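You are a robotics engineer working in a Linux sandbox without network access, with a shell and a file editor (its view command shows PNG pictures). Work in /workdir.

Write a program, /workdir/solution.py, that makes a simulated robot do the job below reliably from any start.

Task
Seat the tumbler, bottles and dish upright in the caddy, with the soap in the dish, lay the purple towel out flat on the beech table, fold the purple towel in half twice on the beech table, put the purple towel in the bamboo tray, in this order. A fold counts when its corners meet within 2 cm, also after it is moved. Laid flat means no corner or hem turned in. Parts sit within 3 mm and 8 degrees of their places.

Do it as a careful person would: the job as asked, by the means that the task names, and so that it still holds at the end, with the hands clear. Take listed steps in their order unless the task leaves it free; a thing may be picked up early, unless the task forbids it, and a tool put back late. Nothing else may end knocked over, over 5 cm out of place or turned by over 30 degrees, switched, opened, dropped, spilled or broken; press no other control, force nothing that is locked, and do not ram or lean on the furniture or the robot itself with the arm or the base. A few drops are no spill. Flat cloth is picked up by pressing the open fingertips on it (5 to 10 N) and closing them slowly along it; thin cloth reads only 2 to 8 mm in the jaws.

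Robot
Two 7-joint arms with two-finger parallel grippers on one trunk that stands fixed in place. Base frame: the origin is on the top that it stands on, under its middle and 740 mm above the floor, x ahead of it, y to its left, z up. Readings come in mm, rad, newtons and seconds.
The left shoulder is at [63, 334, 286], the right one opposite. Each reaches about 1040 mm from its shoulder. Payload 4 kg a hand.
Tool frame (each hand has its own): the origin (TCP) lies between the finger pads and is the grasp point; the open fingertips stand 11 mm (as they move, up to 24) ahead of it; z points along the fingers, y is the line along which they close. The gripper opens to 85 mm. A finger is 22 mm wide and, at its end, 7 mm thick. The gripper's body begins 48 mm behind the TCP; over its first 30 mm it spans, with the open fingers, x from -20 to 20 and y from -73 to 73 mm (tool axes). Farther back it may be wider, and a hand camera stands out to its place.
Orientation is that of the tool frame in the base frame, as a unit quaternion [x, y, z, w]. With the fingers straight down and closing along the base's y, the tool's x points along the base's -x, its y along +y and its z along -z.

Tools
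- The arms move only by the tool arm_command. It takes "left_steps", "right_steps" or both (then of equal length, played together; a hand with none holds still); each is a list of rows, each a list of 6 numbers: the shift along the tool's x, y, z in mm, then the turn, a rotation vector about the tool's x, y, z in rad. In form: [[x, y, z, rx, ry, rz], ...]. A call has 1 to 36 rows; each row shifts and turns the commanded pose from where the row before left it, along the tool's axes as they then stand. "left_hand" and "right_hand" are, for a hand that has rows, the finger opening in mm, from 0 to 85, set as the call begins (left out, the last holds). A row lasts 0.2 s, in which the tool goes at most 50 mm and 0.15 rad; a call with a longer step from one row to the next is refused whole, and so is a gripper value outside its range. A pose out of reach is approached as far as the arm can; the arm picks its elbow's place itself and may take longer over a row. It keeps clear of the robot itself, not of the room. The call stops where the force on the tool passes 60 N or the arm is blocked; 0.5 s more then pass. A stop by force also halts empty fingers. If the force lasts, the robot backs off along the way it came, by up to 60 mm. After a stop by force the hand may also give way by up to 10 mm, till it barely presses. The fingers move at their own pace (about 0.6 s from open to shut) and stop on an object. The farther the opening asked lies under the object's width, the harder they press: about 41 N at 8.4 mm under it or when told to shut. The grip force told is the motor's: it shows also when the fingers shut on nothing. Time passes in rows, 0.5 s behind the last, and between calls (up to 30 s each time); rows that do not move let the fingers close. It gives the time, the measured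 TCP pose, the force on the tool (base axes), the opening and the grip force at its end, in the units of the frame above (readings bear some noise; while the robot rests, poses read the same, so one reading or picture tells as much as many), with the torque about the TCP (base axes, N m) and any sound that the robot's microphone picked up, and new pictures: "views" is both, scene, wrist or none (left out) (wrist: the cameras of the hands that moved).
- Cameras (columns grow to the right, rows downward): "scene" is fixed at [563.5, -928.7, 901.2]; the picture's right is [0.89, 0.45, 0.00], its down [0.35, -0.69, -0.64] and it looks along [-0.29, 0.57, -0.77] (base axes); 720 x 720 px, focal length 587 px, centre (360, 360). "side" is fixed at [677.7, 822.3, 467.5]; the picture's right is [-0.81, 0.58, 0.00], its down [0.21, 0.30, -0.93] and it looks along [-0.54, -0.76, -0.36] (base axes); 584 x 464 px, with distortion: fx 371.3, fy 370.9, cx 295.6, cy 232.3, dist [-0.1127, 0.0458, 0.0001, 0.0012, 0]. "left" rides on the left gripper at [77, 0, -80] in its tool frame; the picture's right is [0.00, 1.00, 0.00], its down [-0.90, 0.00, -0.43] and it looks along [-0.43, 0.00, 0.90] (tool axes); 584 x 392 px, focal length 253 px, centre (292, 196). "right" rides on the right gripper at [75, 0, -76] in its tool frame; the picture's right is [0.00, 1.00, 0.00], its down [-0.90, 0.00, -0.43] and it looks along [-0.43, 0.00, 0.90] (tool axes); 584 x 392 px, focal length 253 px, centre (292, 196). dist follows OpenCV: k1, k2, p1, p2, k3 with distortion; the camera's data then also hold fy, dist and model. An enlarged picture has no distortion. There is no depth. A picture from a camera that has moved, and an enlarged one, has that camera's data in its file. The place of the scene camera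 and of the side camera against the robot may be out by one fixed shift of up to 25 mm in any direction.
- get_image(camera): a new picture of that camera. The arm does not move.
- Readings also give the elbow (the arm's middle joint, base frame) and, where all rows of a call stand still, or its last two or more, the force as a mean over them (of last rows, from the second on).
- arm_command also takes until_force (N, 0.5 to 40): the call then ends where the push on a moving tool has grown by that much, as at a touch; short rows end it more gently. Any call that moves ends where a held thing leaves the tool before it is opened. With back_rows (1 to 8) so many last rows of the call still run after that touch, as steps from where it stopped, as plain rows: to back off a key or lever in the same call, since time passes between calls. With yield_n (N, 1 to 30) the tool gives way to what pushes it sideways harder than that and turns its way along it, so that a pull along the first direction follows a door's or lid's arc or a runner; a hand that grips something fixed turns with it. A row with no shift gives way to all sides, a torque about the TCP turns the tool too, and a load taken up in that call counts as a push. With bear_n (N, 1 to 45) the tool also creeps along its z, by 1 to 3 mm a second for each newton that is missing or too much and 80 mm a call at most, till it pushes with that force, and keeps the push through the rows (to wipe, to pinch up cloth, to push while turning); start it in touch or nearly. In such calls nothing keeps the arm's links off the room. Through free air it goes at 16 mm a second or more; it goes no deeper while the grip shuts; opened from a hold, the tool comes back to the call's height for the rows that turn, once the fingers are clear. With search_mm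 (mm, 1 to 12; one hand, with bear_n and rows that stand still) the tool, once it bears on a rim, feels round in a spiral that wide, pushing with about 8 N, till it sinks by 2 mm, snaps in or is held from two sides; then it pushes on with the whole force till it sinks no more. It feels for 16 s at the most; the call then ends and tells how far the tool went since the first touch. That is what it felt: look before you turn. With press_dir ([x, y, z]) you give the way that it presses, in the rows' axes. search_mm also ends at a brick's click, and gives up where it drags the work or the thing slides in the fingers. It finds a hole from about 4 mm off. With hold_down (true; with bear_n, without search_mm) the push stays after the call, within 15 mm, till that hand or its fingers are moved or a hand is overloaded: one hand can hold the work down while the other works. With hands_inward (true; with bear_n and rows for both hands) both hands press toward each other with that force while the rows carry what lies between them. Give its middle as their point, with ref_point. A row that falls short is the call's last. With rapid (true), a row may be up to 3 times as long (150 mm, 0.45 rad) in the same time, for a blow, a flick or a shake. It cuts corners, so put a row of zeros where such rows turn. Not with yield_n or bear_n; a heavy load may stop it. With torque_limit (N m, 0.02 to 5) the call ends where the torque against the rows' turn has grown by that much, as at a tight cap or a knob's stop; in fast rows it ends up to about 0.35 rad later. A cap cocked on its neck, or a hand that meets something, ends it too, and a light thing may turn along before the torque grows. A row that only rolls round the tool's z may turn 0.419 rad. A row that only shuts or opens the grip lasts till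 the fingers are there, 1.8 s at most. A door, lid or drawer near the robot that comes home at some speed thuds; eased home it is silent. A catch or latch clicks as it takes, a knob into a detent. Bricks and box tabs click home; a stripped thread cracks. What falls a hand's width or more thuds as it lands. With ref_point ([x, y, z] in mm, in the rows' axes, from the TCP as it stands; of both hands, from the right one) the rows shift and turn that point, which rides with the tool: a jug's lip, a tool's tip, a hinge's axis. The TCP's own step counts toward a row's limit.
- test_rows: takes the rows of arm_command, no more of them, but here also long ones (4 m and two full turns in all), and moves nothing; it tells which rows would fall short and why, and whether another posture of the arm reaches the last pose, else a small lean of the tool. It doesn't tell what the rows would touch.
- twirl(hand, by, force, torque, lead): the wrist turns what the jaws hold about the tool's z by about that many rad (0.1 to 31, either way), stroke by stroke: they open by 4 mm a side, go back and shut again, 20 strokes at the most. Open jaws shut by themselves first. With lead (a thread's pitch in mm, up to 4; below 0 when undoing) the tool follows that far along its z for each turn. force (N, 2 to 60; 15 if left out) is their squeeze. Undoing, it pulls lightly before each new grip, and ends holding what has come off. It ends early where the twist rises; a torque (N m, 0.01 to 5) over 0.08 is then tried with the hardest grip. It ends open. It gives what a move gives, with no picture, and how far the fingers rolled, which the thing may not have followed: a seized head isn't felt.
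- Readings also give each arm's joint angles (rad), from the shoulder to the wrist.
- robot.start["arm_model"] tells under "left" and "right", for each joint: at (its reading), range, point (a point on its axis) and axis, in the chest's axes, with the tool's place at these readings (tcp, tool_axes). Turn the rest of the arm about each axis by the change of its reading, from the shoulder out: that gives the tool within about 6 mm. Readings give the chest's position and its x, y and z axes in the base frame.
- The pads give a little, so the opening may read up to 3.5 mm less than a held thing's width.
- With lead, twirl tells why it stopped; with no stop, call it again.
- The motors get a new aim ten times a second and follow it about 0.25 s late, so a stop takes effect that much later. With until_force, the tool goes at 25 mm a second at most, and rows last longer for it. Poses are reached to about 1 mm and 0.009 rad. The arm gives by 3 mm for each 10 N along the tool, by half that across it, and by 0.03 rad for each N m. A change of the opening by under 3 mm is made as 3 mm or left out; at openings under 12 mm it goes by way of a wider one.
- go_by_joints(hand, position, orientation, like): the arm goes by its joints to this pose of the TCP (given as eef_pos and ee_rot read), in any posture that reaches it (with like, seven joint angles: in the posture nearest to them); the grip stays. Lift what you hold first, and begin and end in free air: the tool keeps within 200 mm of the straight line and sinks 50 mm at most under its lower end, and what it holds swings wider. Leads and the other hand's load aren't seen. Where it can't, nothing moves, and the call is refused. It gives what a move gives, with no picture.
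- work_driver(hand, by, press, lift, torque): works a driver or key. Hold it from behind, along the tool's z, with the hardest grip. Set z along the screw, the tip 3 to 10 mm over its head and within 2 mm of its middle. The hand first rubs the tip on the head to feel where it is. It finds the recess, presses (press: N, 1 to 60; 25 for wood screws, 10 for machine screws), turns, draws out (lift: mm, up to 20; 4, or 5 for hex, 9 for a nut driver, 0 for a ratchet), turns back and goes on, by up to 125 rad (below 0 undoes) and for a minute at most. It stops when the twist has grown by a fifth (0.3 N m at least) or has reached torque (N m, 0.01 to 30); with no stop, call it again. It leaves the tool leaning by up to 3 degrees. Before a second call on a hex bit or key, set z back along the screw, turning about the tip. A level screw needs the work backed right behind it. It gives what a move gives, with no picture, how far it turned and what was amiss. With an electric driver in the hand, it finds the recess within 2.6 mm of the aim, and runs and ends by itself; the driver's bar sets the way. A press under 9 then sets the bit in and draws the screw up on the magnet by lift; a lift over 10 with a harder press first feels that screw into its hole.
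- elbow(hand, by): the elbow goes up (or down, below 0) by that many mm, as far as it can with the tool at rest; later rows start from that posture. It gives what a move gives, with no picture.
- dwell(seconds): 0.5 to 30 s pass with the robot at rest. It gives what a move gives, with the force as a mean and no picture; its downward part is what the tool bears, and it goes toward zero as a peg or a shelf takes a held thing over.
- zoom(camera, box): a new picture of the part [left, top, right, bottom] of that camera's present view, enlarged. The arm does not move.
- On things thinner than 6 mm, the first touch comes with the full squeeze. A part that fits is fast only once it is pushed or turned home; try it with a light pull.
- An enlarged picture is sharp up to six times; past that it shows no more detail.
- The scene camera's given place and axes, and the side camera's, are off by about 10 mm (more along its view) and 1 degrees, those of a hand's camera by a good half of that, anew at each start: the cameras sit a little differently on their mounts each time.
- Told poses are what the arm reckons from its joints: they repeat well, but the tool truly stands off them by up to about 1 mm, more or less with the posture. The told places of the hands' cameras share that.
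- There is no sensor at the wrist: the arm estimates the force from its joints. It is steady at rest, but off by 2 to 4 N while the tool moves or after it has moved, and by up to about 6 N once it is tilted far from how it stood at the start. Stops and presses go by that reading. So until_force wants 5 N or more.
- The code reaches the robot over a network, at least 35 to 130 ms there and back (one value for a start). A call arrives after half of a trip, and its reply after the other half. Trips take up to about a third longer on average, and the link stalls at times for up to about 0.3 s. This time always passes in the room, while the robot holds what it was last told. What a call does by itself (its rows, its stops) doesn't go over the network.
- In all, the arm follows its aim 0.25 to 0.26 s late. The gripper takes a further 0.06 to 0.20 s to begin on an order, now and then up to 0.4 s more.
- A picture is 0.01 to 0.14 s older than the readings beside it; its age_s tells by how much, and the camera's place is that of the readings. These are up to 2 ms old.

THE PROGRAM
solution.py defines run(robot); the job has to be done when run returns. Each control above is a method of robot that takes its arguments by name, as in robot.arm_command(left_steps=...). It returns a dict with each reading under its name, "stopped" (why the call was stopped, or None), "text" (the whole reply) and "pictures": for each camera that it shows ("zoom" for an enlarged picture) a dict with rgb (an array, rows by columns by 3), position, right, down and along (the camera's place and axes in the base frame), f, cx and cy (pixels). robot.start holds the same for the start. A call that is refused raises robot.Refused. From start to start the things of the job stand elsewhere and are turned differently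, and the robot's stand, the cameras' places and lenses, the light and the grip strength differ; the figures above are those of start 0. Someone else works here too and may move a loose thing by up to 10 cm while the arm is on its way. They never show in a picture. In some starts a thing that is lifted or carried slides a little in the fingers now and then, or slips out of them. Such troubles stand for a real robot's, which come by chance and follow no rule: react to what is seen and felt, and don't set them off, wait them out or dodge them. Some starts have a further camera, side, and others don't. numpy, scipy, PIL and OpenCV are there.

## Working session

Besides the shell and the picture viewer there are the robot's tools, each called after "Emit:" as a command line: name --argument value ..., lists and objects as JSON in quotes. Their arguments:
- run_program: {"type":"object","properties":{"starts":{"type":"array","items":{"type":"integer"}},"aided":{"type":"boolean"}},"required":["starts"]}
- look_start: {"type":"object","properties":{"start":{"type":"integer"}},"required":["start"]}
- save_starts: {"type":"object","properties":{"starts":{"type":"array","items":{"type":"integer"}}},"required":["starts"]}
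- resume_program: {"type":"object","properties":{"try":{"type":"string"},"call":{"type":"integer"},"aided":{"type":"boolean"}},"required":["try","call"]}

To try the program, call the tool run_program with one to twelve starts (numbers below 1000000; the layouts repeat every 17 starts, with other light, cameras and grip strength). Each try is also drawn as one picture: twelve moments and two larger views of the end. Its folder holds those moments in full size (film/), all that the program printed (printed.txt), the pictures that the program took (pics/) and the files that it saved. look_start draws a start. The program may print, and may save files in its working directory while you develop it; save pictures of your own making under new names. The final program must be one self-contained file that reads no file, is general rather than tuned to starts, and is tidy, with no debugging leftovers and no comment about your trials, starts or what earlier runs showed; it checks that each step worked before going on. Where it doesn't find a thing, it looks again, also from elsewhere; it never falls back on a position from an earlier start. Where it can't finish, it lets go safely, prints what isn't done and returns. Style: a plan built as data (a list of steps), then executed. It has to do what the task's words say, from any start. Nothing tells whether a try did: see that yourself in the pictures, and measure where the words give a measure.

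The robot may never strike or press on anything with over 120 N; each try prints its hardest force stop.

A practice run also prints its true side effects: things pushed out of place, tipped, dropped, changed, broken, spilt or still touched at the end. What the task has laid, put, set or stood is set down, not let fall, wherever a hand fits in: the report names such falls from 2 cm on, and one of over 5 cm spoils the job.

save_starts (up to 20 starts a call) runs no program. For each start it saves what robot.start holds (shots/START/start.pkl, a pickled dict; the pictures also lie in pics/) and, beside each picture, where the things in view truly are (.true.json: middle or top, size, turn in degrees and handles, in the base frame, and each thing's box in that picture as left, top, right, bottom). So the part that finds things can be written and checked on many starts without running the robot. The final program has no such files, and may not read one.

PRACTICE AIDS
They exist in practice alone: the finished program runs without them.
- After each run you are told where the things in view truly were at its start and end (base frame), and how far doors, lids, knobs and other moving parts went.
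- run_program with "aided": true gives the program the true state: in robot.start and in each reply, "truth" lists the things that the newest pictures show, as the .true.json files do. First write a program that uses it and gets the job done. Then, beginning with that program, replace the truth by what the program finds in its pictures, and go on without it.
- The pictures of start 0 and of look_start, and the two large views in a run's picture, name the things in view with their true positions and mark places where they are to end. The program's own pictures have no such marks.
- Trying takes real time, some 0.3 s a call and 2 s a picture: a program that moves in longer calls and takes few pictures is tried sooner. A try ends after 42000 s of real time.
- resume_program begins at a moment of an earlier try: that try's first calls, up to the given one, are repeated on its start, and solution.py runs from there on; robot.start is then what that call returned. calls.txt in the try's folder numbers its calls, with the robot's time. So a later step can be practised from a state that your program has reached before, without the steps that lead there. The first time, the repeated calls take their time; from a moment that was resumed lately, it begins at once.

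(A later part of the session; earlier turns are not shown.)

```bash
cd /workdir && ls && ls dev runs && wc -l dev/*.py
```

```text
dev
pics
runs
shots
solution.py
start0
dev:
base0.py
base1.py
crop.py
dbg.py
fake.py
mont.py
old_p1.py
old_p3.py
p1_core.py
p3_towel.py
x8.py
x9.py

runs:
002_start0
003_start0
004_start0
004_start1
004_start10
004_start11
004_start2
004_start3
004_start4
004_start5
004_start6
004_start7
004_start8
004_start9
005_start0
005_start1
005_start2
005_start3
005_start5
005_start6
006_start0
006_start1
006_start2
006_start3
006_start5
006_start6
007_start0
007_start1
007_start2
007_start3
007_start5
007_start6
008_start0
008_start1
008_start2
008_start3
008_start4
008_start5
009_start0
009_start1
009_start2
009_start3
009_start4
009_start5
   62 dev/base0.py
  113 dev/base1.py
   20 dev/crop.py
   34 dev/dbg.py
   34 dev/fake.py
   14 dev/mont.py
  265 dev/old_p1.py
  351 dev/old_p3.py
  387 dev/p1_core.py
  402 dev/p3_towel.py
   86 dev/x8.py
   86 dev/x9.py
 1854 total
```

```bash
cd /workdir && cat dev/p1_core.py
```

```text
"""Fills the bathroom caddy, then spreads the towel, folds it twice and puts it in the tray.

Lengths are in mm and angles in degrees, in the robot's base frame.
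"""
from collections import namedtuple
from itertools import combinations, product

import cv2
import numpy as np
from scipy import ndimage
from scipy.optimize import least_squares
from scipy.spatial.transform import Rotation

LEFT, RIGHT = 'left', 'right'
HANDS = (LEFT, RIGHT)
OTHER = {LEFT: RIGHT, RIGHT: LEFT}
SIDE = {LEFT: 1, RIGHT: -1}
SHOULDER = {LEFT: np.array([60., 330., 286.]), RIGHT: np.array([60., -330., 286.])}
UPPER_ARM, FOREARM, WRIST_TO_TCP = 420.8, 314.3, 309.5
WIDE_OPEN = 85
TABLE_FRONT = 570.
TOOL_DOWN = np.diag([-1., 1., -1.])
UP = np.array([0., 0., 1.])


class Trouble(Exception):
    """A step did not work as it should."""


# ---------------------------------------------------------------- geometry

def wrap(angle):
    return (angle + 180) % 360 - 180


def direction(angle):
    return np.array([np.cos(np.radians(angle)), np.sin(np.radians(angle))])


def bearing(vector):
    return np.degrees(np.arctan2(vector[1], vector[0]))


def length(vector):
    return np.linalg.norm(vector, axis=-1)


def unit(vector):
    return vector / np.maximum(length(vector), 1e-9)[..., None]


def across(vector):
    """The plane vector turned a quarter turn to the left."""
    return np.stack([-vector[..., 1], vector[..., 0]], axis=-1)


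def cross(a, b):
    return a[..., 0] * b[..., 1] - a[..., 1] * b[..., 0]


def turn(vector):
    return Rotation.from_rotvec(vector, degrees=True).as_matrix()


def tool_axes(yaw, lean=(0., 0.)):
    return turn([lean[1], -lean[0], 0]) @ turn([0, 0, yaw]) @ TOOL_DOWN


class Pose(namedtuple('Pose', 'position yaw lean', defaults=[(0., 0.)])):
    """A tool pose. The hand camera looks the way of `yaw`; the fingers point down,
    tipped toward the plane vector `lean` by that vector's length in degrees."""

    @property
    def axes(self):
        return tool_axes(self.yaw, self.lean)


def pose_of(position, axes):
    lean = np.degrees(np.arccos(np.clip(-axes[2, 2], -1, 1))) * unit(axes[:2, 2])
    upright = turn([lean[1], -lean[0], 0]).T @ axes
    return Pose(np.array(position, float), bearing(-upright[:, 0]), lean)


def finger_reach(opening):
    """How far the fingertips stand ahead of the TCP."""
    return np.sqrt(3266 - (opening / 2 - 5.5) ** 2) - 32.9


def heading(hand, position):
    return bearing(np.asarray(position[:2]) - SHOULDER[hand][:2])


def wrist_twist(hand, position, yaw):
    """About the last joint's angle; the joint cannot pass half a turn."""
    return wrap(yaw - heading(hand, position) - 180)


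def easier_yaw(hand, position, yaw):
    """Of the two yaws with the same closing line, the one that twists the wrist less."""
    return min((yaw, yaw + 180), key=lambda y: abs(wrist_twist(hand, position, y)))


def elbow_and_wrist(hand, position, axes):
    """Where these joints are with the elbow up."""
    wrist = position - WRIST_TO_TCP * axes[:, 2] - SHOULDER[hand]
    span = np.clip(length(wrist), 110, 734)
    slope = (np.arctan2(length(wrist[:2]), wrist[2])
             - np.arccos((UPPER_ARM ** 2 + span ** 2 - FOREARM ** 2) / (2 * UPPER_ARM * span)))
    return SHOULDER[hand] + UPPER_ARM * np.r_[np.sin(slope) * unit(wrist[:2]), np.cos(slope)], SHOULDER[hand] + wrist


def reach_margin(hand, position, axes):
    """Positive where the arm takes this pose with ease and its elbow stays over the table."""
    elbow, wrist = elbow_and_wrist(hand, position, axes)
    span, radius = length(wrist - SHOULDER[hand]), length((wrist - SHOULDER[hand])[:2])
    bend = np.degrees(np.arccos(np.clip(unit(wrist - elbow) @ axes[:, 2], -1, 1)))
    return min(span - 265, 705 - span, 3 * (110 - bend), elbow[0] + 80, radius - 70)


def balls(start, end, radius):
    """A rod as a row of balls (x, y, z, radius)."""
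    count = int(length(np.subtract(end, start)) / radius) + 2
    return np.column_stack([np.linspace(start, end, count), np.full(count, float(radius))])


def gap(these, those):
    return np.min(length(these[:, None, :3] - those[:, :3]) - these[:, None, 3] - those[:, 3])


HAND_SHAPE = np.vstack([
    balls((0, 0, -310), (0, 0, -115), 46),      # wrist
    balls((0, -50, -70), (0, 50, -70), 22),     # knuckles
    balls((0, 0, -50), (0, 0, 10), 16),         # fingers
    balls((-45, 0, -85), (-45, 0, -115), 20),   # cable box
    balls((45, 0, -110), (80, 0, -88), 19),     # camera
    balls((62, -32, -152), (62, 32, -152), 24)])
TRUNK_SHAPE = np.vstack([
    balls((0, 0, 0), (0, 0, 900), 18), balls((0, 0, 0), (0, 0, 30), 46), balls((-90, 0, 108), (45, 0, 108), 26),
    *[balls(shoulder * (1, 1, 0), shoulder, 52) for shoulder in SHOULDER.values()]])


def hand_shape(position, axes):
    return np.column_stack([position + HAND_SHAPE[:, :3] @ axes.T, HAND_SHAPE[:, 3]])


def arm_shape(hand, position, axes):
    elbow, wrist = elbow_and_wrist(hand, position, axes)
    return np.vstack([balls(SHOULDER[hand], elbow, 50), balls(elbow, wrist, 46), hand_shape(position, axes)])


def arms_gap(poses):
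    return gap(*(arm_shape(hand, poses[hand].position, poses[hand].axes) for hand in HANDS))


# ---------------------------------------------------------------- the arms

class Arms:
    """Motion and readings."""

    def __init__(self, robot):
        self.robot = robot
        self.state = dict(robot.start)
        self.camera_fix = {hand: np.zeros(6) for hand in HANDS}
        self.obstacles = TRUNK_SHAPE

    def call(self, name, **arguments):
        try:
            reply = getattr(self.robot, name)(**arguments)
        except self.robot.Refused as refusal:
            raise Trouble(f'{name} was refused: {refusal}') from refusal
        self.state.update(reply)
        return reply

    def position(self, hand):
        return np.array(self.state[f'{hand}_eef_pos'], float)

    def axes(self, hand):
        return Rotation.from_quat(self.state[f'{hand}_ee_rot']).as_matrix()

    def pose(self, hand):
        return pose_of(self.position(hand), self.axes(hand))

    def opening(self, hand):
        return self.state[f'{hand}_opening']

    def force(self, hand):
        return np.array(self.state[f'{hand}_contact_force'], float)

    def reachable(self, hand, point, yaw, along=None, lean=(0., 0.), ahead=0.):
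        """The pose with the point so far ahead of the TCP, and the least further lean (along a line) that it needs."""
        along = direction(heading(hand, point)) if along is None else along
        for tip in sorted(range(-45, 76, 3), key=abs):
            axes = tool_axes(yaw, lean + tip * along)
            position = np.asarray(point, float) - ahead * axes[:, 2]
            if reach_margin(hand, position, axes) > 0 and gap(hand_shape(position, axes), self.obstacles) > 10:
                return Pose(position, yaw, lean + tip * along)
        raise Trouble(f'the {hand} hand cannot reach {np.round(point)}')

    def shifted(self, hand, shift):
        pose = self.pose(hand)
        return pose._replace(position=pose.position + shift)

    def at_height(self, hand, height):
        pose = self.pose(hand)
        return self.reachable(hand, (*pose.position[:2], height), pose.yaw)

    def _waypoints(self, hand, poses):
        """The present pose and the given ones as vectors, each yaw wound into the wrist's range."""
        here = self.pose(hand)
        joint = -SIDE[hand] * np.degrees(self.state[f'{hand}_joint angles'][6])
        twists = [joint + wrap(wrist_twist(hand, here.position, here.yaw) - joint)]
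        for previous, pose in zip([here] + poses, poses):
            twist = wrist_twist(hand, pose.position, pose.yaw)
            if abs(wrap(pose.yaw - previous.yaw)) < 1:
                twist = twists[-1] + wrap(twist - twists[-1])
            twists.append(twist)
        return np.array([[*pose.position, heading(hand, pose.position) + 180 + twist, *pose.lean]
                         for pose, twist in zip([here] + poses, twists)])

    def _check_way(self, tracks):
        """Refuses a move that would bring a hand against an obstacle, or the arms against each other."""
        gaps = []
        for moment in zip(*tracks.values()):
            poses = {hand: self.pose(hand) for hand in HANDS} | dict(zip(tracks, moment))
            gaps.append([arms_gap(poses)] + [gap(hand_shape(p.position, p.axes), self.obstacles) for p in moment])
        if np.any(np.min(gaps, axis=0) < np.minimum(gaps[0], 0) - 2):
            raise Trouble('the way is not clear')

    def raise_elbow(self, hand):
        """Brings an elbow that has wandered back to where the clearance checks take it to be."""
        elbow, _ = elbow_and_wrist(hand, self.position(hand), self.axes(hand))
        if length(elbow - self.state[f'{hand}_elbow']) > 90:
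            self.call('elbow', hand=hand, by=float(elbow[2] - self.state[f'{hand}_elbow'][2] + 10))

    def move(self, paths, step=45., swing=8., openings=None, rest=0, **options):
        """Takes each hand through its poses. Returns whether a touch that was asked for ended the move."""
        paths = {hand: path if isinstance(path, list) else [path] for hand, path in paths.items()}
        points = {hand: self._waypoints(hand, path) for hand, path in paths.items()}
        legs = np.array([np.diff(p, axis=0) for p in points.values()])
        counts = np.ceil(np.maximum(length(legs[..., :3]) / step, 1.03 * length(legs[..., 3:]) / swing).max(axis=0))
        times = np.concatenate([[0]] + [i + np.arange(1, n + 1) / n for i, n in enumerate(np.maximum(counts, 1))])
        tracks, rows = {}, {}
        for hand, p in points.items():
            line = np.array([np.interp(times, np.arange(len(p)), column) for column in p.T]).T
            track = tracks[hand] = [Pose(q[:3], q[3], q[4:]) for q in line]
            rows[hand] = [[*(a.axes.T @ (b.position - a.position)), *Rotation.from_matrix(a.axes.T @ b.axes).as_rotvec()]
                          for a, b in zip(track, track[1:])] + [[0.] * 6] * rest
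        self._check_way(tracks)
        options.update({f'{hand}_hand': float(np.clip(width, 0, WIDE_OPEN)) for hand, width in (openings or {}).items()})
        for first in range(0, len(times) - 1 + rest, 36):
            part = {f'{hand}_steps': np.array(r[first:first + 36]).tolist() for hand, r in rows.items()}
            stopped = self.call('arm_command', **part, **options)['stopped']
            if stopped and 'until_force' in options and 'left the tool' not in stopped:
                return True
            if stopped:
                raise Trouble(stopped)
        for hand, p in points.items():
            if length(self.position(hand) - p[-1, :3]) > 20:
                raise Trouble(f'the {hand} hand fell short of {np.round(p[-1, :3])}')
            if p[-1, 2] > 200:
                self.raise_elbow(hand)
        return False

    def unfold(self, hand):
        """Turns a wrist that is bent the other way round into its usual posture."""
        joints = self.state[f'{hand}_joint angles']
        if joints[5] < 0 or abs(joints[4]) > 2:
            here = self.position(hand)
            facing = heading(hand, here)
            self.call('go_by_joints', hand=hand, position=[*here[:2], max(here[2], 320.)],
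                      orientation=Rotation.from_matrix(tool_axes(facing + 180)).as_quat().tolist(),
                      like=[-SIDE[hand] * np.radians(facing), 0.5, 0., 1.1, 0., 1.5, 0.])

    def grip(self, openings, rows=1, **options):
        for hand, width in openings.items():
            options.update({f'{hand}_hand': float(np.clip(width, 0, WIDE_OPEN)), f'{hand}_steps': [[0.] * 6] * rows})
        return self.call('arm_command', **options)

    def view(self, hand, box=None):
        if box is None:
            picture = self.call('get_image', camera=hand)['pictures'][hand]
        else:
            picture = self.call('zoom', camera=hand, box=[int(round(b)) for b in box])['pictures']['zoom']
        return View(picture, self.axes(hand), self.camera_fix[hand])

    def calibrate(self, centres):
        """Turns each hand about its camera, finds how the camera sits on its mount, and returns the views."""
        views = {hand: [] for hand in centres}
        for spin, tip in ((-85, 0), (0, 20), (0, -20), (85, 0)):
            poses = {}
            for hand, centre in centres.items():
                yaw = heading(hand, centre) + 180 + SIDE[hand] * spin
                lean = tip * across(direction(yaw)) - 8 * direction(yaw)
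                told = self.robot.start['pictures'][hand]['position'] - np.array(self.robot.start[f'{hand}_eef_pos'])
                offset = Rotation.from_quat(self.robot.start[f'{hand}_ee_rot']).inv().apply(told)
                poses[hand] = Pose(centre - tool_axes(yaw, lean) @ offset, yaw, lean)
            self.move(poses, openings={hand: WIDE_OPEN for hand in centres}, rest=1)
            for hand in centres:
                views[hand].append(self.view(hand))
        for hand, centre in centres.items():
            self.camera_fix[hand] = align(views[hand], centre[:2])
        return views


# ---------------------------------------------------------------- pictures

class View:
    """A picture with its camera; `fix` is the camera's shift and turn on its mount."""

    def __init__(self, picture, mount, fix):
        self.rgb = np.asarray(picture['rgb'])
        self.focal = float(picture['f'])
        self.centre = np.array([picture['cx'], picture['cy']], float) - 0.5
        self.size = np.array(self.rgb.shape[1::-1])
        self.mount = mount
        self.told_origin = np.array(picture['position'], float)
        told = np.array([picture['right'], picture['down'], picture['along']], float).T
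        self.told_axes = Rotation.from_matrix(told).as_matrix()
        self.refit(fix)

    def refit(self, fix):
        self.origin = self.told_origin + self.mount @ fix[:3]
        self.axes = turn(self.mount @ fix[3:]) @ self.told_axes

    def pixel(self, points):
        local = (np.asarray(points) - self.origin) @ self.axes
        return self.centre + self.focal * local[..., :2] / np.maximum(local[..., 2:], 1.)

    def ray(self, pixels):
        flat = (np.asarray(pixels, float) - self.centre) / self.focal
        return unit(flat @ self.axes[:, :2].T + self.axes[:, 2])

    def on_plane(self, pixels, height):
        ray = self.ray(pixels)
        return self.origin + ray * ((height - self.origin[2]) / np.minimum(ray[..., 2], -0.05))[..., None]

    def logs(self, blur=0.8):
        """The logarithms of red, green and blue."""
        return np.moveaxis(np.log(cv2.GaussianBlur(self.rgb.astype(np.float32), (0, 0), blur) + 8), 2, 0)

    def clear(self, pixels, margin=3):
        """Which pixels lie in the picture and are not hidden by the camera's own open fingers."""
        pixels = np.asarray(pixels)
        inside = np.all((pixels >= margin) & (pixels < self.size - margin), axis=-1)
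        in_tool = self.ray(pixels) @ self.mount
        ahead, aside = -in_tool[..., 0] / in_tool[..., 2], np.abs(in_tool[..., 1] / in_tool[..., 2])
        return inside & (ahead < np.where(aside < 0.36, 1.25, 0.66))


def sample(image, pixels):
    pixels = np.asarray(pixels)
    return ndimage.map_coordinates(image, [pixels[..., 1], pixels[..., 0]], order=1, mode='nearest')


def lifted(points, height):
    """Plane points as points in space at the given height."""
    points = np.asarray(points, float)
    return np.concatenate([points, np.full(points.shape[:-1] + (1,), float(height))], axis=-1)



def align(views, middle):
    """The camera's shift and turn on its mount that make views from one spot agree; the views take it on."""
    xs, ys = np.arange(middle[0] - 260, TABLE_FRONT + 20, 1.5), middle[1] + np.arange(-260, 260, 1.5)
    grid = lifted(np.stack(np.meshgrid(xs, ys), axis=-1), 8)
    greys = [view.logs(0.6).mean(axis=0) for view in views]
    clear = [ndimage.binary_erosion(view.clear(view.pixel(grid)), iterations=12)[::3, ::3] for view in views]
    usual = np.array([5, 5, 5, 0.5, 0.5, 0.5])

    def mismatch(fix, blur):
        plans = []
        for view, grey in zip(views, greys):
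            view.refit(fix * usual)
            plan = cv2.remap(grey, view.pixel(grid).astype(np.float32), None, cv2.INTER_CUBIC, None, cv2.BORDER_REPLICATE)
            plans.append((cv2.GaussianBlur(plan, (0, 0), blur) - cv2.GaussianBlur(plan, (0, 0), 2.5 * blur))[::3, ::3])
        return np.concatenate([40 * (plans[i] - plans[j])[clear[i] & clear[j]]
                               for i, j in combinations(range(len(views)), 2)] + [fix])

    fix = np.zeros(6)
    for blur in (6, 6, 6, 3, 3, 3, 1.5, 1.5, 1.2, 1.2):
        errors = mismatch(fix, blur)
        slopes = np.column_stack([(mismatch(fix + step, blur) - errors) / 0.1 for step in 0.1 * np.eye(6)])
        weights = 1 / np.sqrt(1 + errors ** 2)
        fix -= np.linalg.lstsq(slopes * weights[:, None], errors * weights, rcond=None)[0]
    for view in views:
        view.refit(fix * usual)
    return fix * usual
```

```bash
cd /workdir && cat dev/p3_towel.py
```

```text
# ---------------------------------------------------------------- seeing the towel

TOWEL_LONG, TOWEL_SHORT, CLOTH = 500., 300., 4.

# A convex corner of an outline: where it is, its angle and its index on the outline.
Corner = namedtuple('Corner', 'point angle index')
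# A straight stretch of an outline, with the cloth on its left; `whole` if it is a full side of the towel.
Edge = namedtuple('Edge', 'start end whole')


def cloth_mask(view):
    red, green, blue = view.logs()
    mask = ndimage.binary_opening((red + blue - 2 * green > 0.3) & (blue > red - 0.05), iterations=2)
    labels, count = ndimage.label(mask)
    areas = np.bincount(labels.ravel())[1:]
    if count == 0 or areas.max() < 600:
        raise Trouble('the towel is not in view')
    return ndimage.binary_fill_holes(labels == 1 + areas.argmax())


def tip_ray(view, distance):
    """The line of sight to the middle of the lowest finger's length of a hanging cloth."""
    rays = view.ray(np.argwhere(cloth_mask(view))[:, ::-1])
    lowest = rays[np.argmin(rays[:, 2] / length(rays[:, :2]))]
    return unit(rays[length(rays - lowest) < 42 / distance].mean(axis=0))


def meeting_point(origins, rays):
    """The point nearest to some lines of sight, and its greatest distance from one of them."""
    aside = np.eye(3) - np.einsum('ni,nj->nij', rays, rays)
    point = np.linalg.solve(aside.sum(axis=0), np.einsum('nij,nj->i', aside, origins))
    return point, length(np.einsum('nij,nj->ni', aside, point - origins)).max()


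class Outline:
    """The outline of the purple cloth in a view, taken as lying at the given height."""

    SPACING = 2.

    def __init__(self, view, height=CLOTH):
        self.view, self.height = view, height
        contours, _ = cv2.findContours(cloth_mask(view).astype(np.uint8), cv2.RETR_EXTERNAL, cv2.CHAIN_APPROX_NONE)
        pixels = max(contours, key=len)[::-1, 0].astype(float)
        pixels = self._sharpened(ndimage.gaussian_filter1d(pixels, 1., axis=0, mode='wrap'))
        points = view.on_plane(pixels, height)[:, :2]
        if cross(points, np.roll(points, -1, axis=0)).sum() < 0:
            points = points[::-1]
        points = np.vstack([points, points[:1]])
        arc = np.r_[0, np.cumsum(length(np.diff(points, axis=0)))]
        self.points = np.array([np.interp(np.arange(0, arc[-1], self.SPACING), arc, c) for c in points.T]).T
        self.seen = view.clear(view.pixel(lifted(self.points, height)))
        moments = cv2.moments(self.points.astype(np.float32))
        self.area = moments['m00']
        self.middle = np.array([moments['m10'], moments['m01']]) / self.area

    def _sharpened(self, pixels):
        """Moves each outline pixel to where the colour changes most."""
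        rgb = cv2.GaussianBlur(self.view.rgb.astype(np.float32), (0, 0), 0.8)
        tint = (rgb[..., 2] - rgb[..., 1]) / (rgb.sum(axis=2) + 30)
        normal = across(unit(np.roll(pixels, -2, axis=0) - np.roll(pixels, 2, axis=0)))
        offsets = np.arange(-3, 3.1, 0.5)
        change = np.abs(np.gradient(sample(tint, pixels[:, None] + offsets[:, None] * normal[:, None]), axis=1)) ** 2
        shift = change @ offsets / (change.sum(axis=1) + 1e-9)
        return pixels + ndimage.gaussian_filter1d(shift, 1., mode='wrap')[:, None] * normal

    def along(self, index, start, stop):
        """Indices of the outline from `start` to `stop` mm past an index (before it, where negative)."""
        steps = np.arange(abs(start), abs(stop) + 1, self.SPACING) * np.sign(stop) / self.SPACING
        return (index + steps.astype(int)) % len(self.points)

    def inward(self, index, span=50):
        """The direction that halves the outline's angle at an index."""
        ends = self.points[[self.along(index, span, span)[0], self.along(index, span, -span)[0]]]
        back, ahead = unit(ends - self.points[index])[::-1]
        return direction(bearing(ahead) + (bearing(back) - bearing(ahead)) % 360 / 2)

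    def depth(self, point):
        """How far inside the outline a point lies."""
        return cv2.pointPolygonTest(self.points.astype(np.float32), tuple(map(float, point)), True)

    def corners(self, least, most):
        """Sharp convex corners with straight edges."""
        before, after = (np.roll(self.points, k, axis=0) - self.points for k in (12, -12))
        bend = np.degrees(np.arctan2(cross(after, before), np.sum(after * before, axis=1))) % 360
        found = []
        for index in np.flatnonzero((bend == ndimage.minimum_filter1d(bend, 25, mode='wrap')) & (bend < 135)):
            sides = [self.along(index, 8, reach) for reach in (50, -50)]
            if not all(self.seen[side].all() for side in sides):
                continue
            lines = [fit_line(self.points[side]) for side in sides]
            (p, u, rough_u), (q, v, rough_v) = lines
            angle = np.degrees(np.arccos(np.clip(u @ v, -1, 1)))
            if not least < angle < most or max(rough_u, rough_v) > 2.:
                continue
            point = p + u * cross(q - p, v) / cross(u, v)
            if length(point - self.points[index]) < 9:
                found.append(Corner(point, angle, index))
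        return found

    def straight_run(self, index, way, tolerance=10.):
        """Where the outline stops running straight from an index, forward or back (way 1 or -1)."""
        indices = self.along(index, 8, way * 540)
        for count in range(20, len(indices), 2):
            points = self.points[indices[:count]]
            chord = unit(points[-1] - points[0])
            if np.abs(cross(chord, points - points[0])).max() > tolerance or not self.seen[indices[count]]:
                break
        return self.points[indices[count - 6]]

    def edges(self):
        """The straight stretches that begin at a square corner and are long enough to hold the towel by."""
        corners, found = self.corners(75, 105), []
        for corner, way in product(corners, (1, -1)):
            end = self.straight_run(corner.index, way)
            mates = [c.point for c in corners if length(c.point - end) < 30]
            end = mates[0] if mates else end
            size = length(end - corner.point)
            whole = bool(mates) and min(abs(size - TOWEL_LONG), abs(size - TOWEL_SHORT)) < 15
            if size > 210:
                found.append(Edge(*(corner.point, end)[::way], whole))
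        return found

    def rectangle(self):
        """The least rectangle round the outline: middle, direction of its side nearest to x, and its two sizes."""
        middle, sizes, angle = cv2.minAreaRect(self.points.astype(np.float32))
        quarters = round(angle / 90)
        return np.array(middle), direction(angle - 90 * quarters), np.array(sizes[::-1] if quarters % 2 else sizes)


def fit_line(points):
    """A point of the best line, its direction from the first point to the last, and the points' scatter about it."""
    middle = points.mean(axis=0)
    way = np.linalg.svd(points - middle, full_matrices=False)[2][0]
    way = way * np.sign(way @ (points[-1] - points[0]))
    return middle, way, cross(way, points - middle).std()


# ---------------------------------------------------------------- handling the towel

FINGERTIP = 23.     # ahead of the TCP
PINCH_OPENING, PINCH_FORCE, HEM_INSET = 60, 8, 42.
PINCH_TAKES = PINCH_OPENING / 2     # the cloth on each side of a pinch that goes into the jaws
FLAT_REAR = 72.
HANG_X, HANG_HEIGHT, TIP_HEIGHT = 420., 775., 240.


def level(hand, position, roll):
    """A pose that points toward the other arm's side, with the camera below (roll 0) or above (roll 180)."""
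    return Pose(np.array(position, float), 180 + SIDE[hand] * (90 - roll), np.array([0., -90. * SIDE[hand]]))


class TowelWork:
    """Works the towel in the free lane of the table between the caddy (at y = low) and the tray (at y = high)."""

    def __init__(self, arms, low, high):
        self.arms, self.low, self.high = arms, low, high
        self.middle = (low + high) / 2
        self.flat_y = float(np.clip(-60., low + 180, high - 170))

    # ---- looking

    def park(self, hand):
        return self.arms.reachable(hand, (400, self.middle + 340 * SIDE[hand], 330), 180)

    def survey(self, cloth_height=CLOTH, spot=None):
        """The towel's outline, as whole as can be had, with the hands empty."""
        arms, outlines = self.arms, []
        spot = (330, self.flat_y) if spot is None else spot
        spares = [(430, self.high), (430, self.low), (200, self.middle)]
        for yaw, height in ((270, 370), (180, 420), (270, 440), (180, 440), (270, 440)):
            arms.move({RIGHT: arms.reachable(RIGHT, (*spot, height), yaw), LEFT: self.park(LEFT)},
                      openings={RIGHT: WIDE_OPEN})
            try:
                outlines.append(Outline(arms.view(RIGHT), cloth_height))
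            except Trouble:
                spares.append(spares.pop(0))
                spot = spares[-1]
                continue
            if outlines[-1].seen.all():
                return outlines[-1]
            if len(outlines) == 3:
                break
            spot = np.clip(outlines[-1].middle, (220, self.low), (480, self.high - 60))
        if not outlines:
            raise Trouble('the towel was not found')
        return max(outlines, key=lambda outline: outline.area)

    def is_free(self, point, margin):
        return self.low + margin < point[1] < self.high - margin and 60 + margin < point[0] < TABLE_FRONT - margin

    # ---- holding

    def holds(self, hand):
        return 0.9 < self.arms.opening(hand) < 45

    def carry(self, paths, step=35., **options):
        self.arms.move(paths, step=step, **options)
        if not all(self.holds(hand) for hand in paths):
            raise Trouble('the cloth slipped out')

    def pinch(self, paths, opening=PINCH_OPENING, force=PINCH_FORCE):
        """Brings the open fingertips down along the paths, presses them on the cloth and shuts them."""
        self.arms.move(paths, openings={hand: opening for hand in paths})
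        self.arms.grip({hand: 0 for hand in paths}, bear_n=force)
        if not all(self.arms.opening(hand) > 2.5 and self.holds(hand) for hand in paths):
            raise Trouble('the jaws caught no cloth')

    def release(self, hands, opening=WIDE_OPEN, follow=(0., 0.)):
        """Lets go, moving by `follow` as the fingers open, and rises."""
        arms = self.arms
        arms.move({hand: arms.shifted(hand, (*follow, 0)) for hand in hands}, step=10, rest=2,
                  openings={hand: opening for hand in hands})
        arms.move({hand: [arms.shifted(hand, 90 * UP), arms.at_height(hand, 260)] for hand in hands})

    def put_down(self):
        """Lowers whatever cloth the hands hold onto the lane, lets go and takes the hands away."""
        arms = self.arms
        holding = [hand for hand in HANDS if self.holds(hand)]
        if holding and max(arms.position(hand)[2] for hand in holding) < 90:
            self.release(holding)
            holding = []
        for hand in sorted(set(HANDS) - set(holding), key=lambda h: -arms.position(h)[2]):
            clear = arms.shifted(hand, max(0, 240 - arms.position(hand)[2]) * UP)
            arms.move({hand: [clear, self.park(hand)]}, openings={hand: WIDE_OPEN})
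        if holding:
            aside = 130 * (len(holding) - 1)
            arms.move({hand: [arms.reachable(hand, (370, self.middle + aside * SIDE[hand], z), 180) for z in (420, 70)]
                       for hand in holding}, step=35)
            self.release(holding)

    # ---- from a heap to a towel folded along its diagonal

    def hang_from(self, outline, attempt):
        """One hand pinches the towel at a corner, or else at an end, and holds it up. Returns that hand."""
        arms = self.arms
        spots = {index: outline.points[index] + 40 * outline.inward(index) for index in range(0, len(outline.points), 3)}
        free = [index for index, spot in spots.items() if self.is_free(spot, 40)]
        if not free:
            raise Trouble('no part of the towel lies free')
        index = max(free, key=lambda i: outline.points[i] @ direction(137 * attempt + FIRST_WAY))
        hand = LEFT if spots[index][1] > self.high - 120 else RIGHT
        yaw = easier_yaw(hand, spots[index], bearing(outline.inward(index)))
        arms.move({h: self.park(h) for h in HANDS})
        self.pinch({hand: [arms.reachable(hand, (*spots[index], z), yaw, direction(yaw), ahead=FINGERTIP)
                           for z in (180, 60, 16)]})
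        self.carry({hand: [arms.at_height(hand, 330), level(hand, (HANG_X, self.middle, HANG_HEIGHT), 180)]}, rest=4)
        return hand

    def take_tip(self, hand):
        """Takes the lowest tip of the towel that hangs from the other hand, and returns the distance between the grips."""
        arms, holder, side = self.arms, OTHER[hand], SIDE[hand]

        def sight(shift):
            arms.move({hand: level(hand, (HANG_X + shift, self.middle + 190 * side, TIP_HEIGHT + 55), 0)},
                      openings={hand: WIDE_OPEN}, rest=1)
            view = arms.view(hand)
            return view.origin, tip_ray(view, 270)

        for _ in range(3):
            origin, ray = sight(0)
            height = origin[2] + ray[2] * (self.middle - origin[1]) / ray[1]
            lift = np.clip(arms.position(holder)[2] + TIP_HEIGHT - height, 470, HANG_HEIGHT + 40)
            self.carry({holder: level(holder, (HANG_X, self.middle, lift), 180)}, rest=2)
            tip, miss = meeting_point(*map(np.array, zip(sight(-60), sight(60))))
            if miss > 12 or length(tip - (HANG_X, self.middle, TIP_HEIGHT)) > 150 or tip[2] < 200:
                continue
            arms.move({hand: [level(hand, tip + (0, back * side, 0), 0) for back in (110, 50, 0)]}, step=30)
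            arms.grip({hand: 0})
            if self.holds(hand):
                return length(arms.position(hand) - arms.position(holder))
        raise Trouble('the hanging tip was not caught')

    def hand_over(self, hand, distance):
        """Both hands hold the towel: this one takes it up, and the other lets go."""
        arms, other, aside = self.arms, OTHER[hand], max(60., 0.25 * distance)
        self.carry({hand: [level(hand, (HANG_X, self.middle + aside * SIDE[hand], 520), 90),
                           level(hand, (HANG_X, self.middle, HANG_HEIGHT), 180)],
                    other: [level(other, (HANG_X, self.middle + aside * SIDE[other], 520), 90),
                            level(other, (HANG_X, self.middle + 1.6 * aside * SIDE[other], HANG_HEIGHT - 0.65 * distance), 0)]})
        arms.grip({other: WIDE_OPEN})
        arms.move({other: arms.shifted(other, (0, 60 * SIDE[other], 0))}, rest=3)

    def lay_diagonal(self, distance):
        """The hands hold opposite corners: the towel is drawn out and laid down doubled, which bares a short edge."""
        arms, angle = self.arms, 72
        line, ahead = direction(angle), direction(angle - 90)
        yaws = {LEFT: angle + 180, RIGHT: angle + 40}
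        end = np.array([400, max(self.low + 80, -260)])
        self.carry({hand: arms.reachable(hand, (400, -20 + 0.36 * distance * SIDE[hand], 480), yaws[hand],
                                         lean=np.array([0., -35. * SIDE[hand]])) for hand in HANDS})

        def places(*stations):
            return {RIGHT: [arms.reachable(RIGHT, (*(end - back * ahead), z), yaws[RIGHT]) for back, z in stations],
                    LEFT: [arms.reachable(LEFT, (*(end - back * ahead + (distance - SLACK) * line), max(z, 70)), yaws[LEFT])
                           for back, z in stations]}
        self.carry(places((200, 420), (280, 350)), rest=3)
        self.carry(places((280, 290), (240, 235), (110, 110), (0, 42)))
        self.release(HANDS)

    def open_up(self, outline, attempt):
        """A hanging towel ends in a corner, and one that hangs from a corner ends in the opposite one."""
        hand = OTHER[self.hang_from(outline, attempt)]
        distance = self.take_tip(hand)
        for _ in range(4):
            self.hand_over(hand, distance)
            hand = OTHER[hand]
            distance = self.take_tip(hand)
            if distance > 495:
                return self.lay_diagonal(distance)
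        raise Trouble('no two opposite corners were caught')

    # ---- two hands side by side

    def abreast(self, stations, span, flips, tip=(0., 0.), pinching=False):
        """Paths for the fingertips of both hands; a station is the place midway and the bearing from right to left."""
        paths = {hand: [] for hand in HANDS}
        for point, height, angle in stations:
            line = direction(angle)
            for spread in range(0, 31, 5):
                poses = {hand: self.arms.reachable(hand, (*(point + SIDE[hand] * span / 2 * line), height),
                                                   angle + flips[hand], line if pinching else None,
                                                   tip - SIDE[hand] * spread * line, FINGERTIP) for hand in HANDS}
                if arms_gap(poses) > 15:
                    break
            else:
                raise Trouble('the hands would touch')
            for hand, pose in poses.items():
                paths[hand].append(pose._replace(position=pose.position + 11 * np.sin(np.radians(length(pose.lean))) * UP))
        return paths

    def drape(self, points, trailing, end, hang, thickness=CLOTH, opening=PINCH_OPENING, force=PINCH_FORCE, tip=0):
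        """Pinches the towel across the line through two points, lets it hang, and draws it down onto the table.

        The hands finish with their middle at `end`, and the cloth, `hang` long, lies from there the way of `trailing`.
        """
        final = 90 if abs(trailing[0]) > abs(trailing[1]) else 0
        final += wrap(2 * (bearing(trailing) + 90 - final)) / 2
        first = final + wrap(2 * (bearing(points[1] - points[0]) - final)) / 2
        middle, span = np.mean(points, axis=0), length(points[1] - points[0])
        down = [(middle, z, first) for z in (200, 50, thickness + 3)]
        up = [(middle, 100, first), (end + (hang - 80) * trailing, hang + 50, final),
              (end + (hang + 60) * trailing, hang + 40, final)]
        out = [(end + away * trailing, z, final)
               for away, z in ((hang + 45, hang - 15), (0.55 * hang, 0.45 * hang), (40, thickness + 25), (0, thickness + 8))]
        plans = []
        for flips in ({LEFT: a, RIGHT: b} for a, b in product((0, 180), repeat=2)):
            try:
                legs = [self.abreast(down, span, flips, pinching=True), self.abreast(up, span - 3, flips),
                        self.abreast(out, span - 3, flips, tip * trailing)]
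            except Trouble:
                continue
            cost = 0
            for hand in HANDS:
                poses = [pose for leg in legs for pose in leg[hand]]
                twists = np.unwrap([wrist_twist(hand, pose.position, pose.yaw) for pose in poses], period=360)
                cost += 1000 * (np.abs(twists).max() > 155) + np.abs(twists).max() / 10 + length(poses[2].lean)
            plans.append((cost, legs))
        cost, legs = min(plans, key=lambda plan: plan[0], default=(np.inf, None))
        if cost >= 1000:
            raise Trouble('the hands cannot take this hold')
        self.arms.move({hand: self.park(hand) for hand in HANDS})
        self.pinch(legs[0], opening, force)
        self.carry(legs[1], rest=4)
        self.carry(legs[2], step=30)
        self.release(HANDS, opening + 10, -PINCH_TAKES * trailing)

    # ---- laying flat

    def hem_points(self, outline, edge, deeper=0.):
        """The places nearest to an edge's ends where both fingers land on cloth that lies on the table."""
        along = unit(edge.end - edge.start)
        inward, points = across(along), []
        for end, way in ((edge.start, along), (edge.end, -along)):
            for distance in range(16, 130, 4):
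                rim = outline.points[np.argmin(length(outline.points - end - distance * way)
                                               + 3 * np.abs((outline.points - end) @ way - distance))]
                point = rim + (HEM_INSET + deeper) * inward
                fingers = [point + k * PINCH_TAKES * inward for k in (-1, 1)]
                if outline.depth(fingers[1]) > 14 + deeper and all(self.is_free(f, 8) for f in fingers):
                    points.append(point)
                    break
        return points if len(points) == 2 and length(points[1] - points[0]) > 165 else None

    def lay_by_edge(self, outline, edge, deeper=0.):
        """Hangs the towel from an edge and lays it out with its length along x."""
        inset = HEM_INSET + deeper + PINCH_TAKES
        if length(edge.end - edge.start) < TOWEL_SHORT + 25:
            trailing, end, hang = direction(0), (FLAT_REAR + inset, self.flat_y), TOWEL_LONG - inset
        else:
            trailing, hang = direction(90), TOWEL_SHORT - inset
            end = (FLAT_REAR + TOWEL_LONG / 2, self.flat_y - TOWEL_SHORT / 2 + inset)
        points = self.hem_points(outline, edge, deeper)
        off_centre = (np.mean(points, axis=0) - (edge.start + edge.end) / 2) @ unit(edge.end - edge.start)
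        line = across(trailing) * np.sign(across(trailing) @ (edge.end - edge.start))
        self.drape(points, trailing, end + off_centre * line, hang, force=PINCH_FORCE + deeper / 3)

    @staticmethod
    def is_flat(outline):
        _, _, sizes = outline.rectangle()
        return (np.abs(sizes - (TOWEL_LONG, TOWEL_SHORT)).max() < 15 and outline.area > 0.96 * sizes.prod()
                and len(outline.corners(80, 100)) == 4)
```

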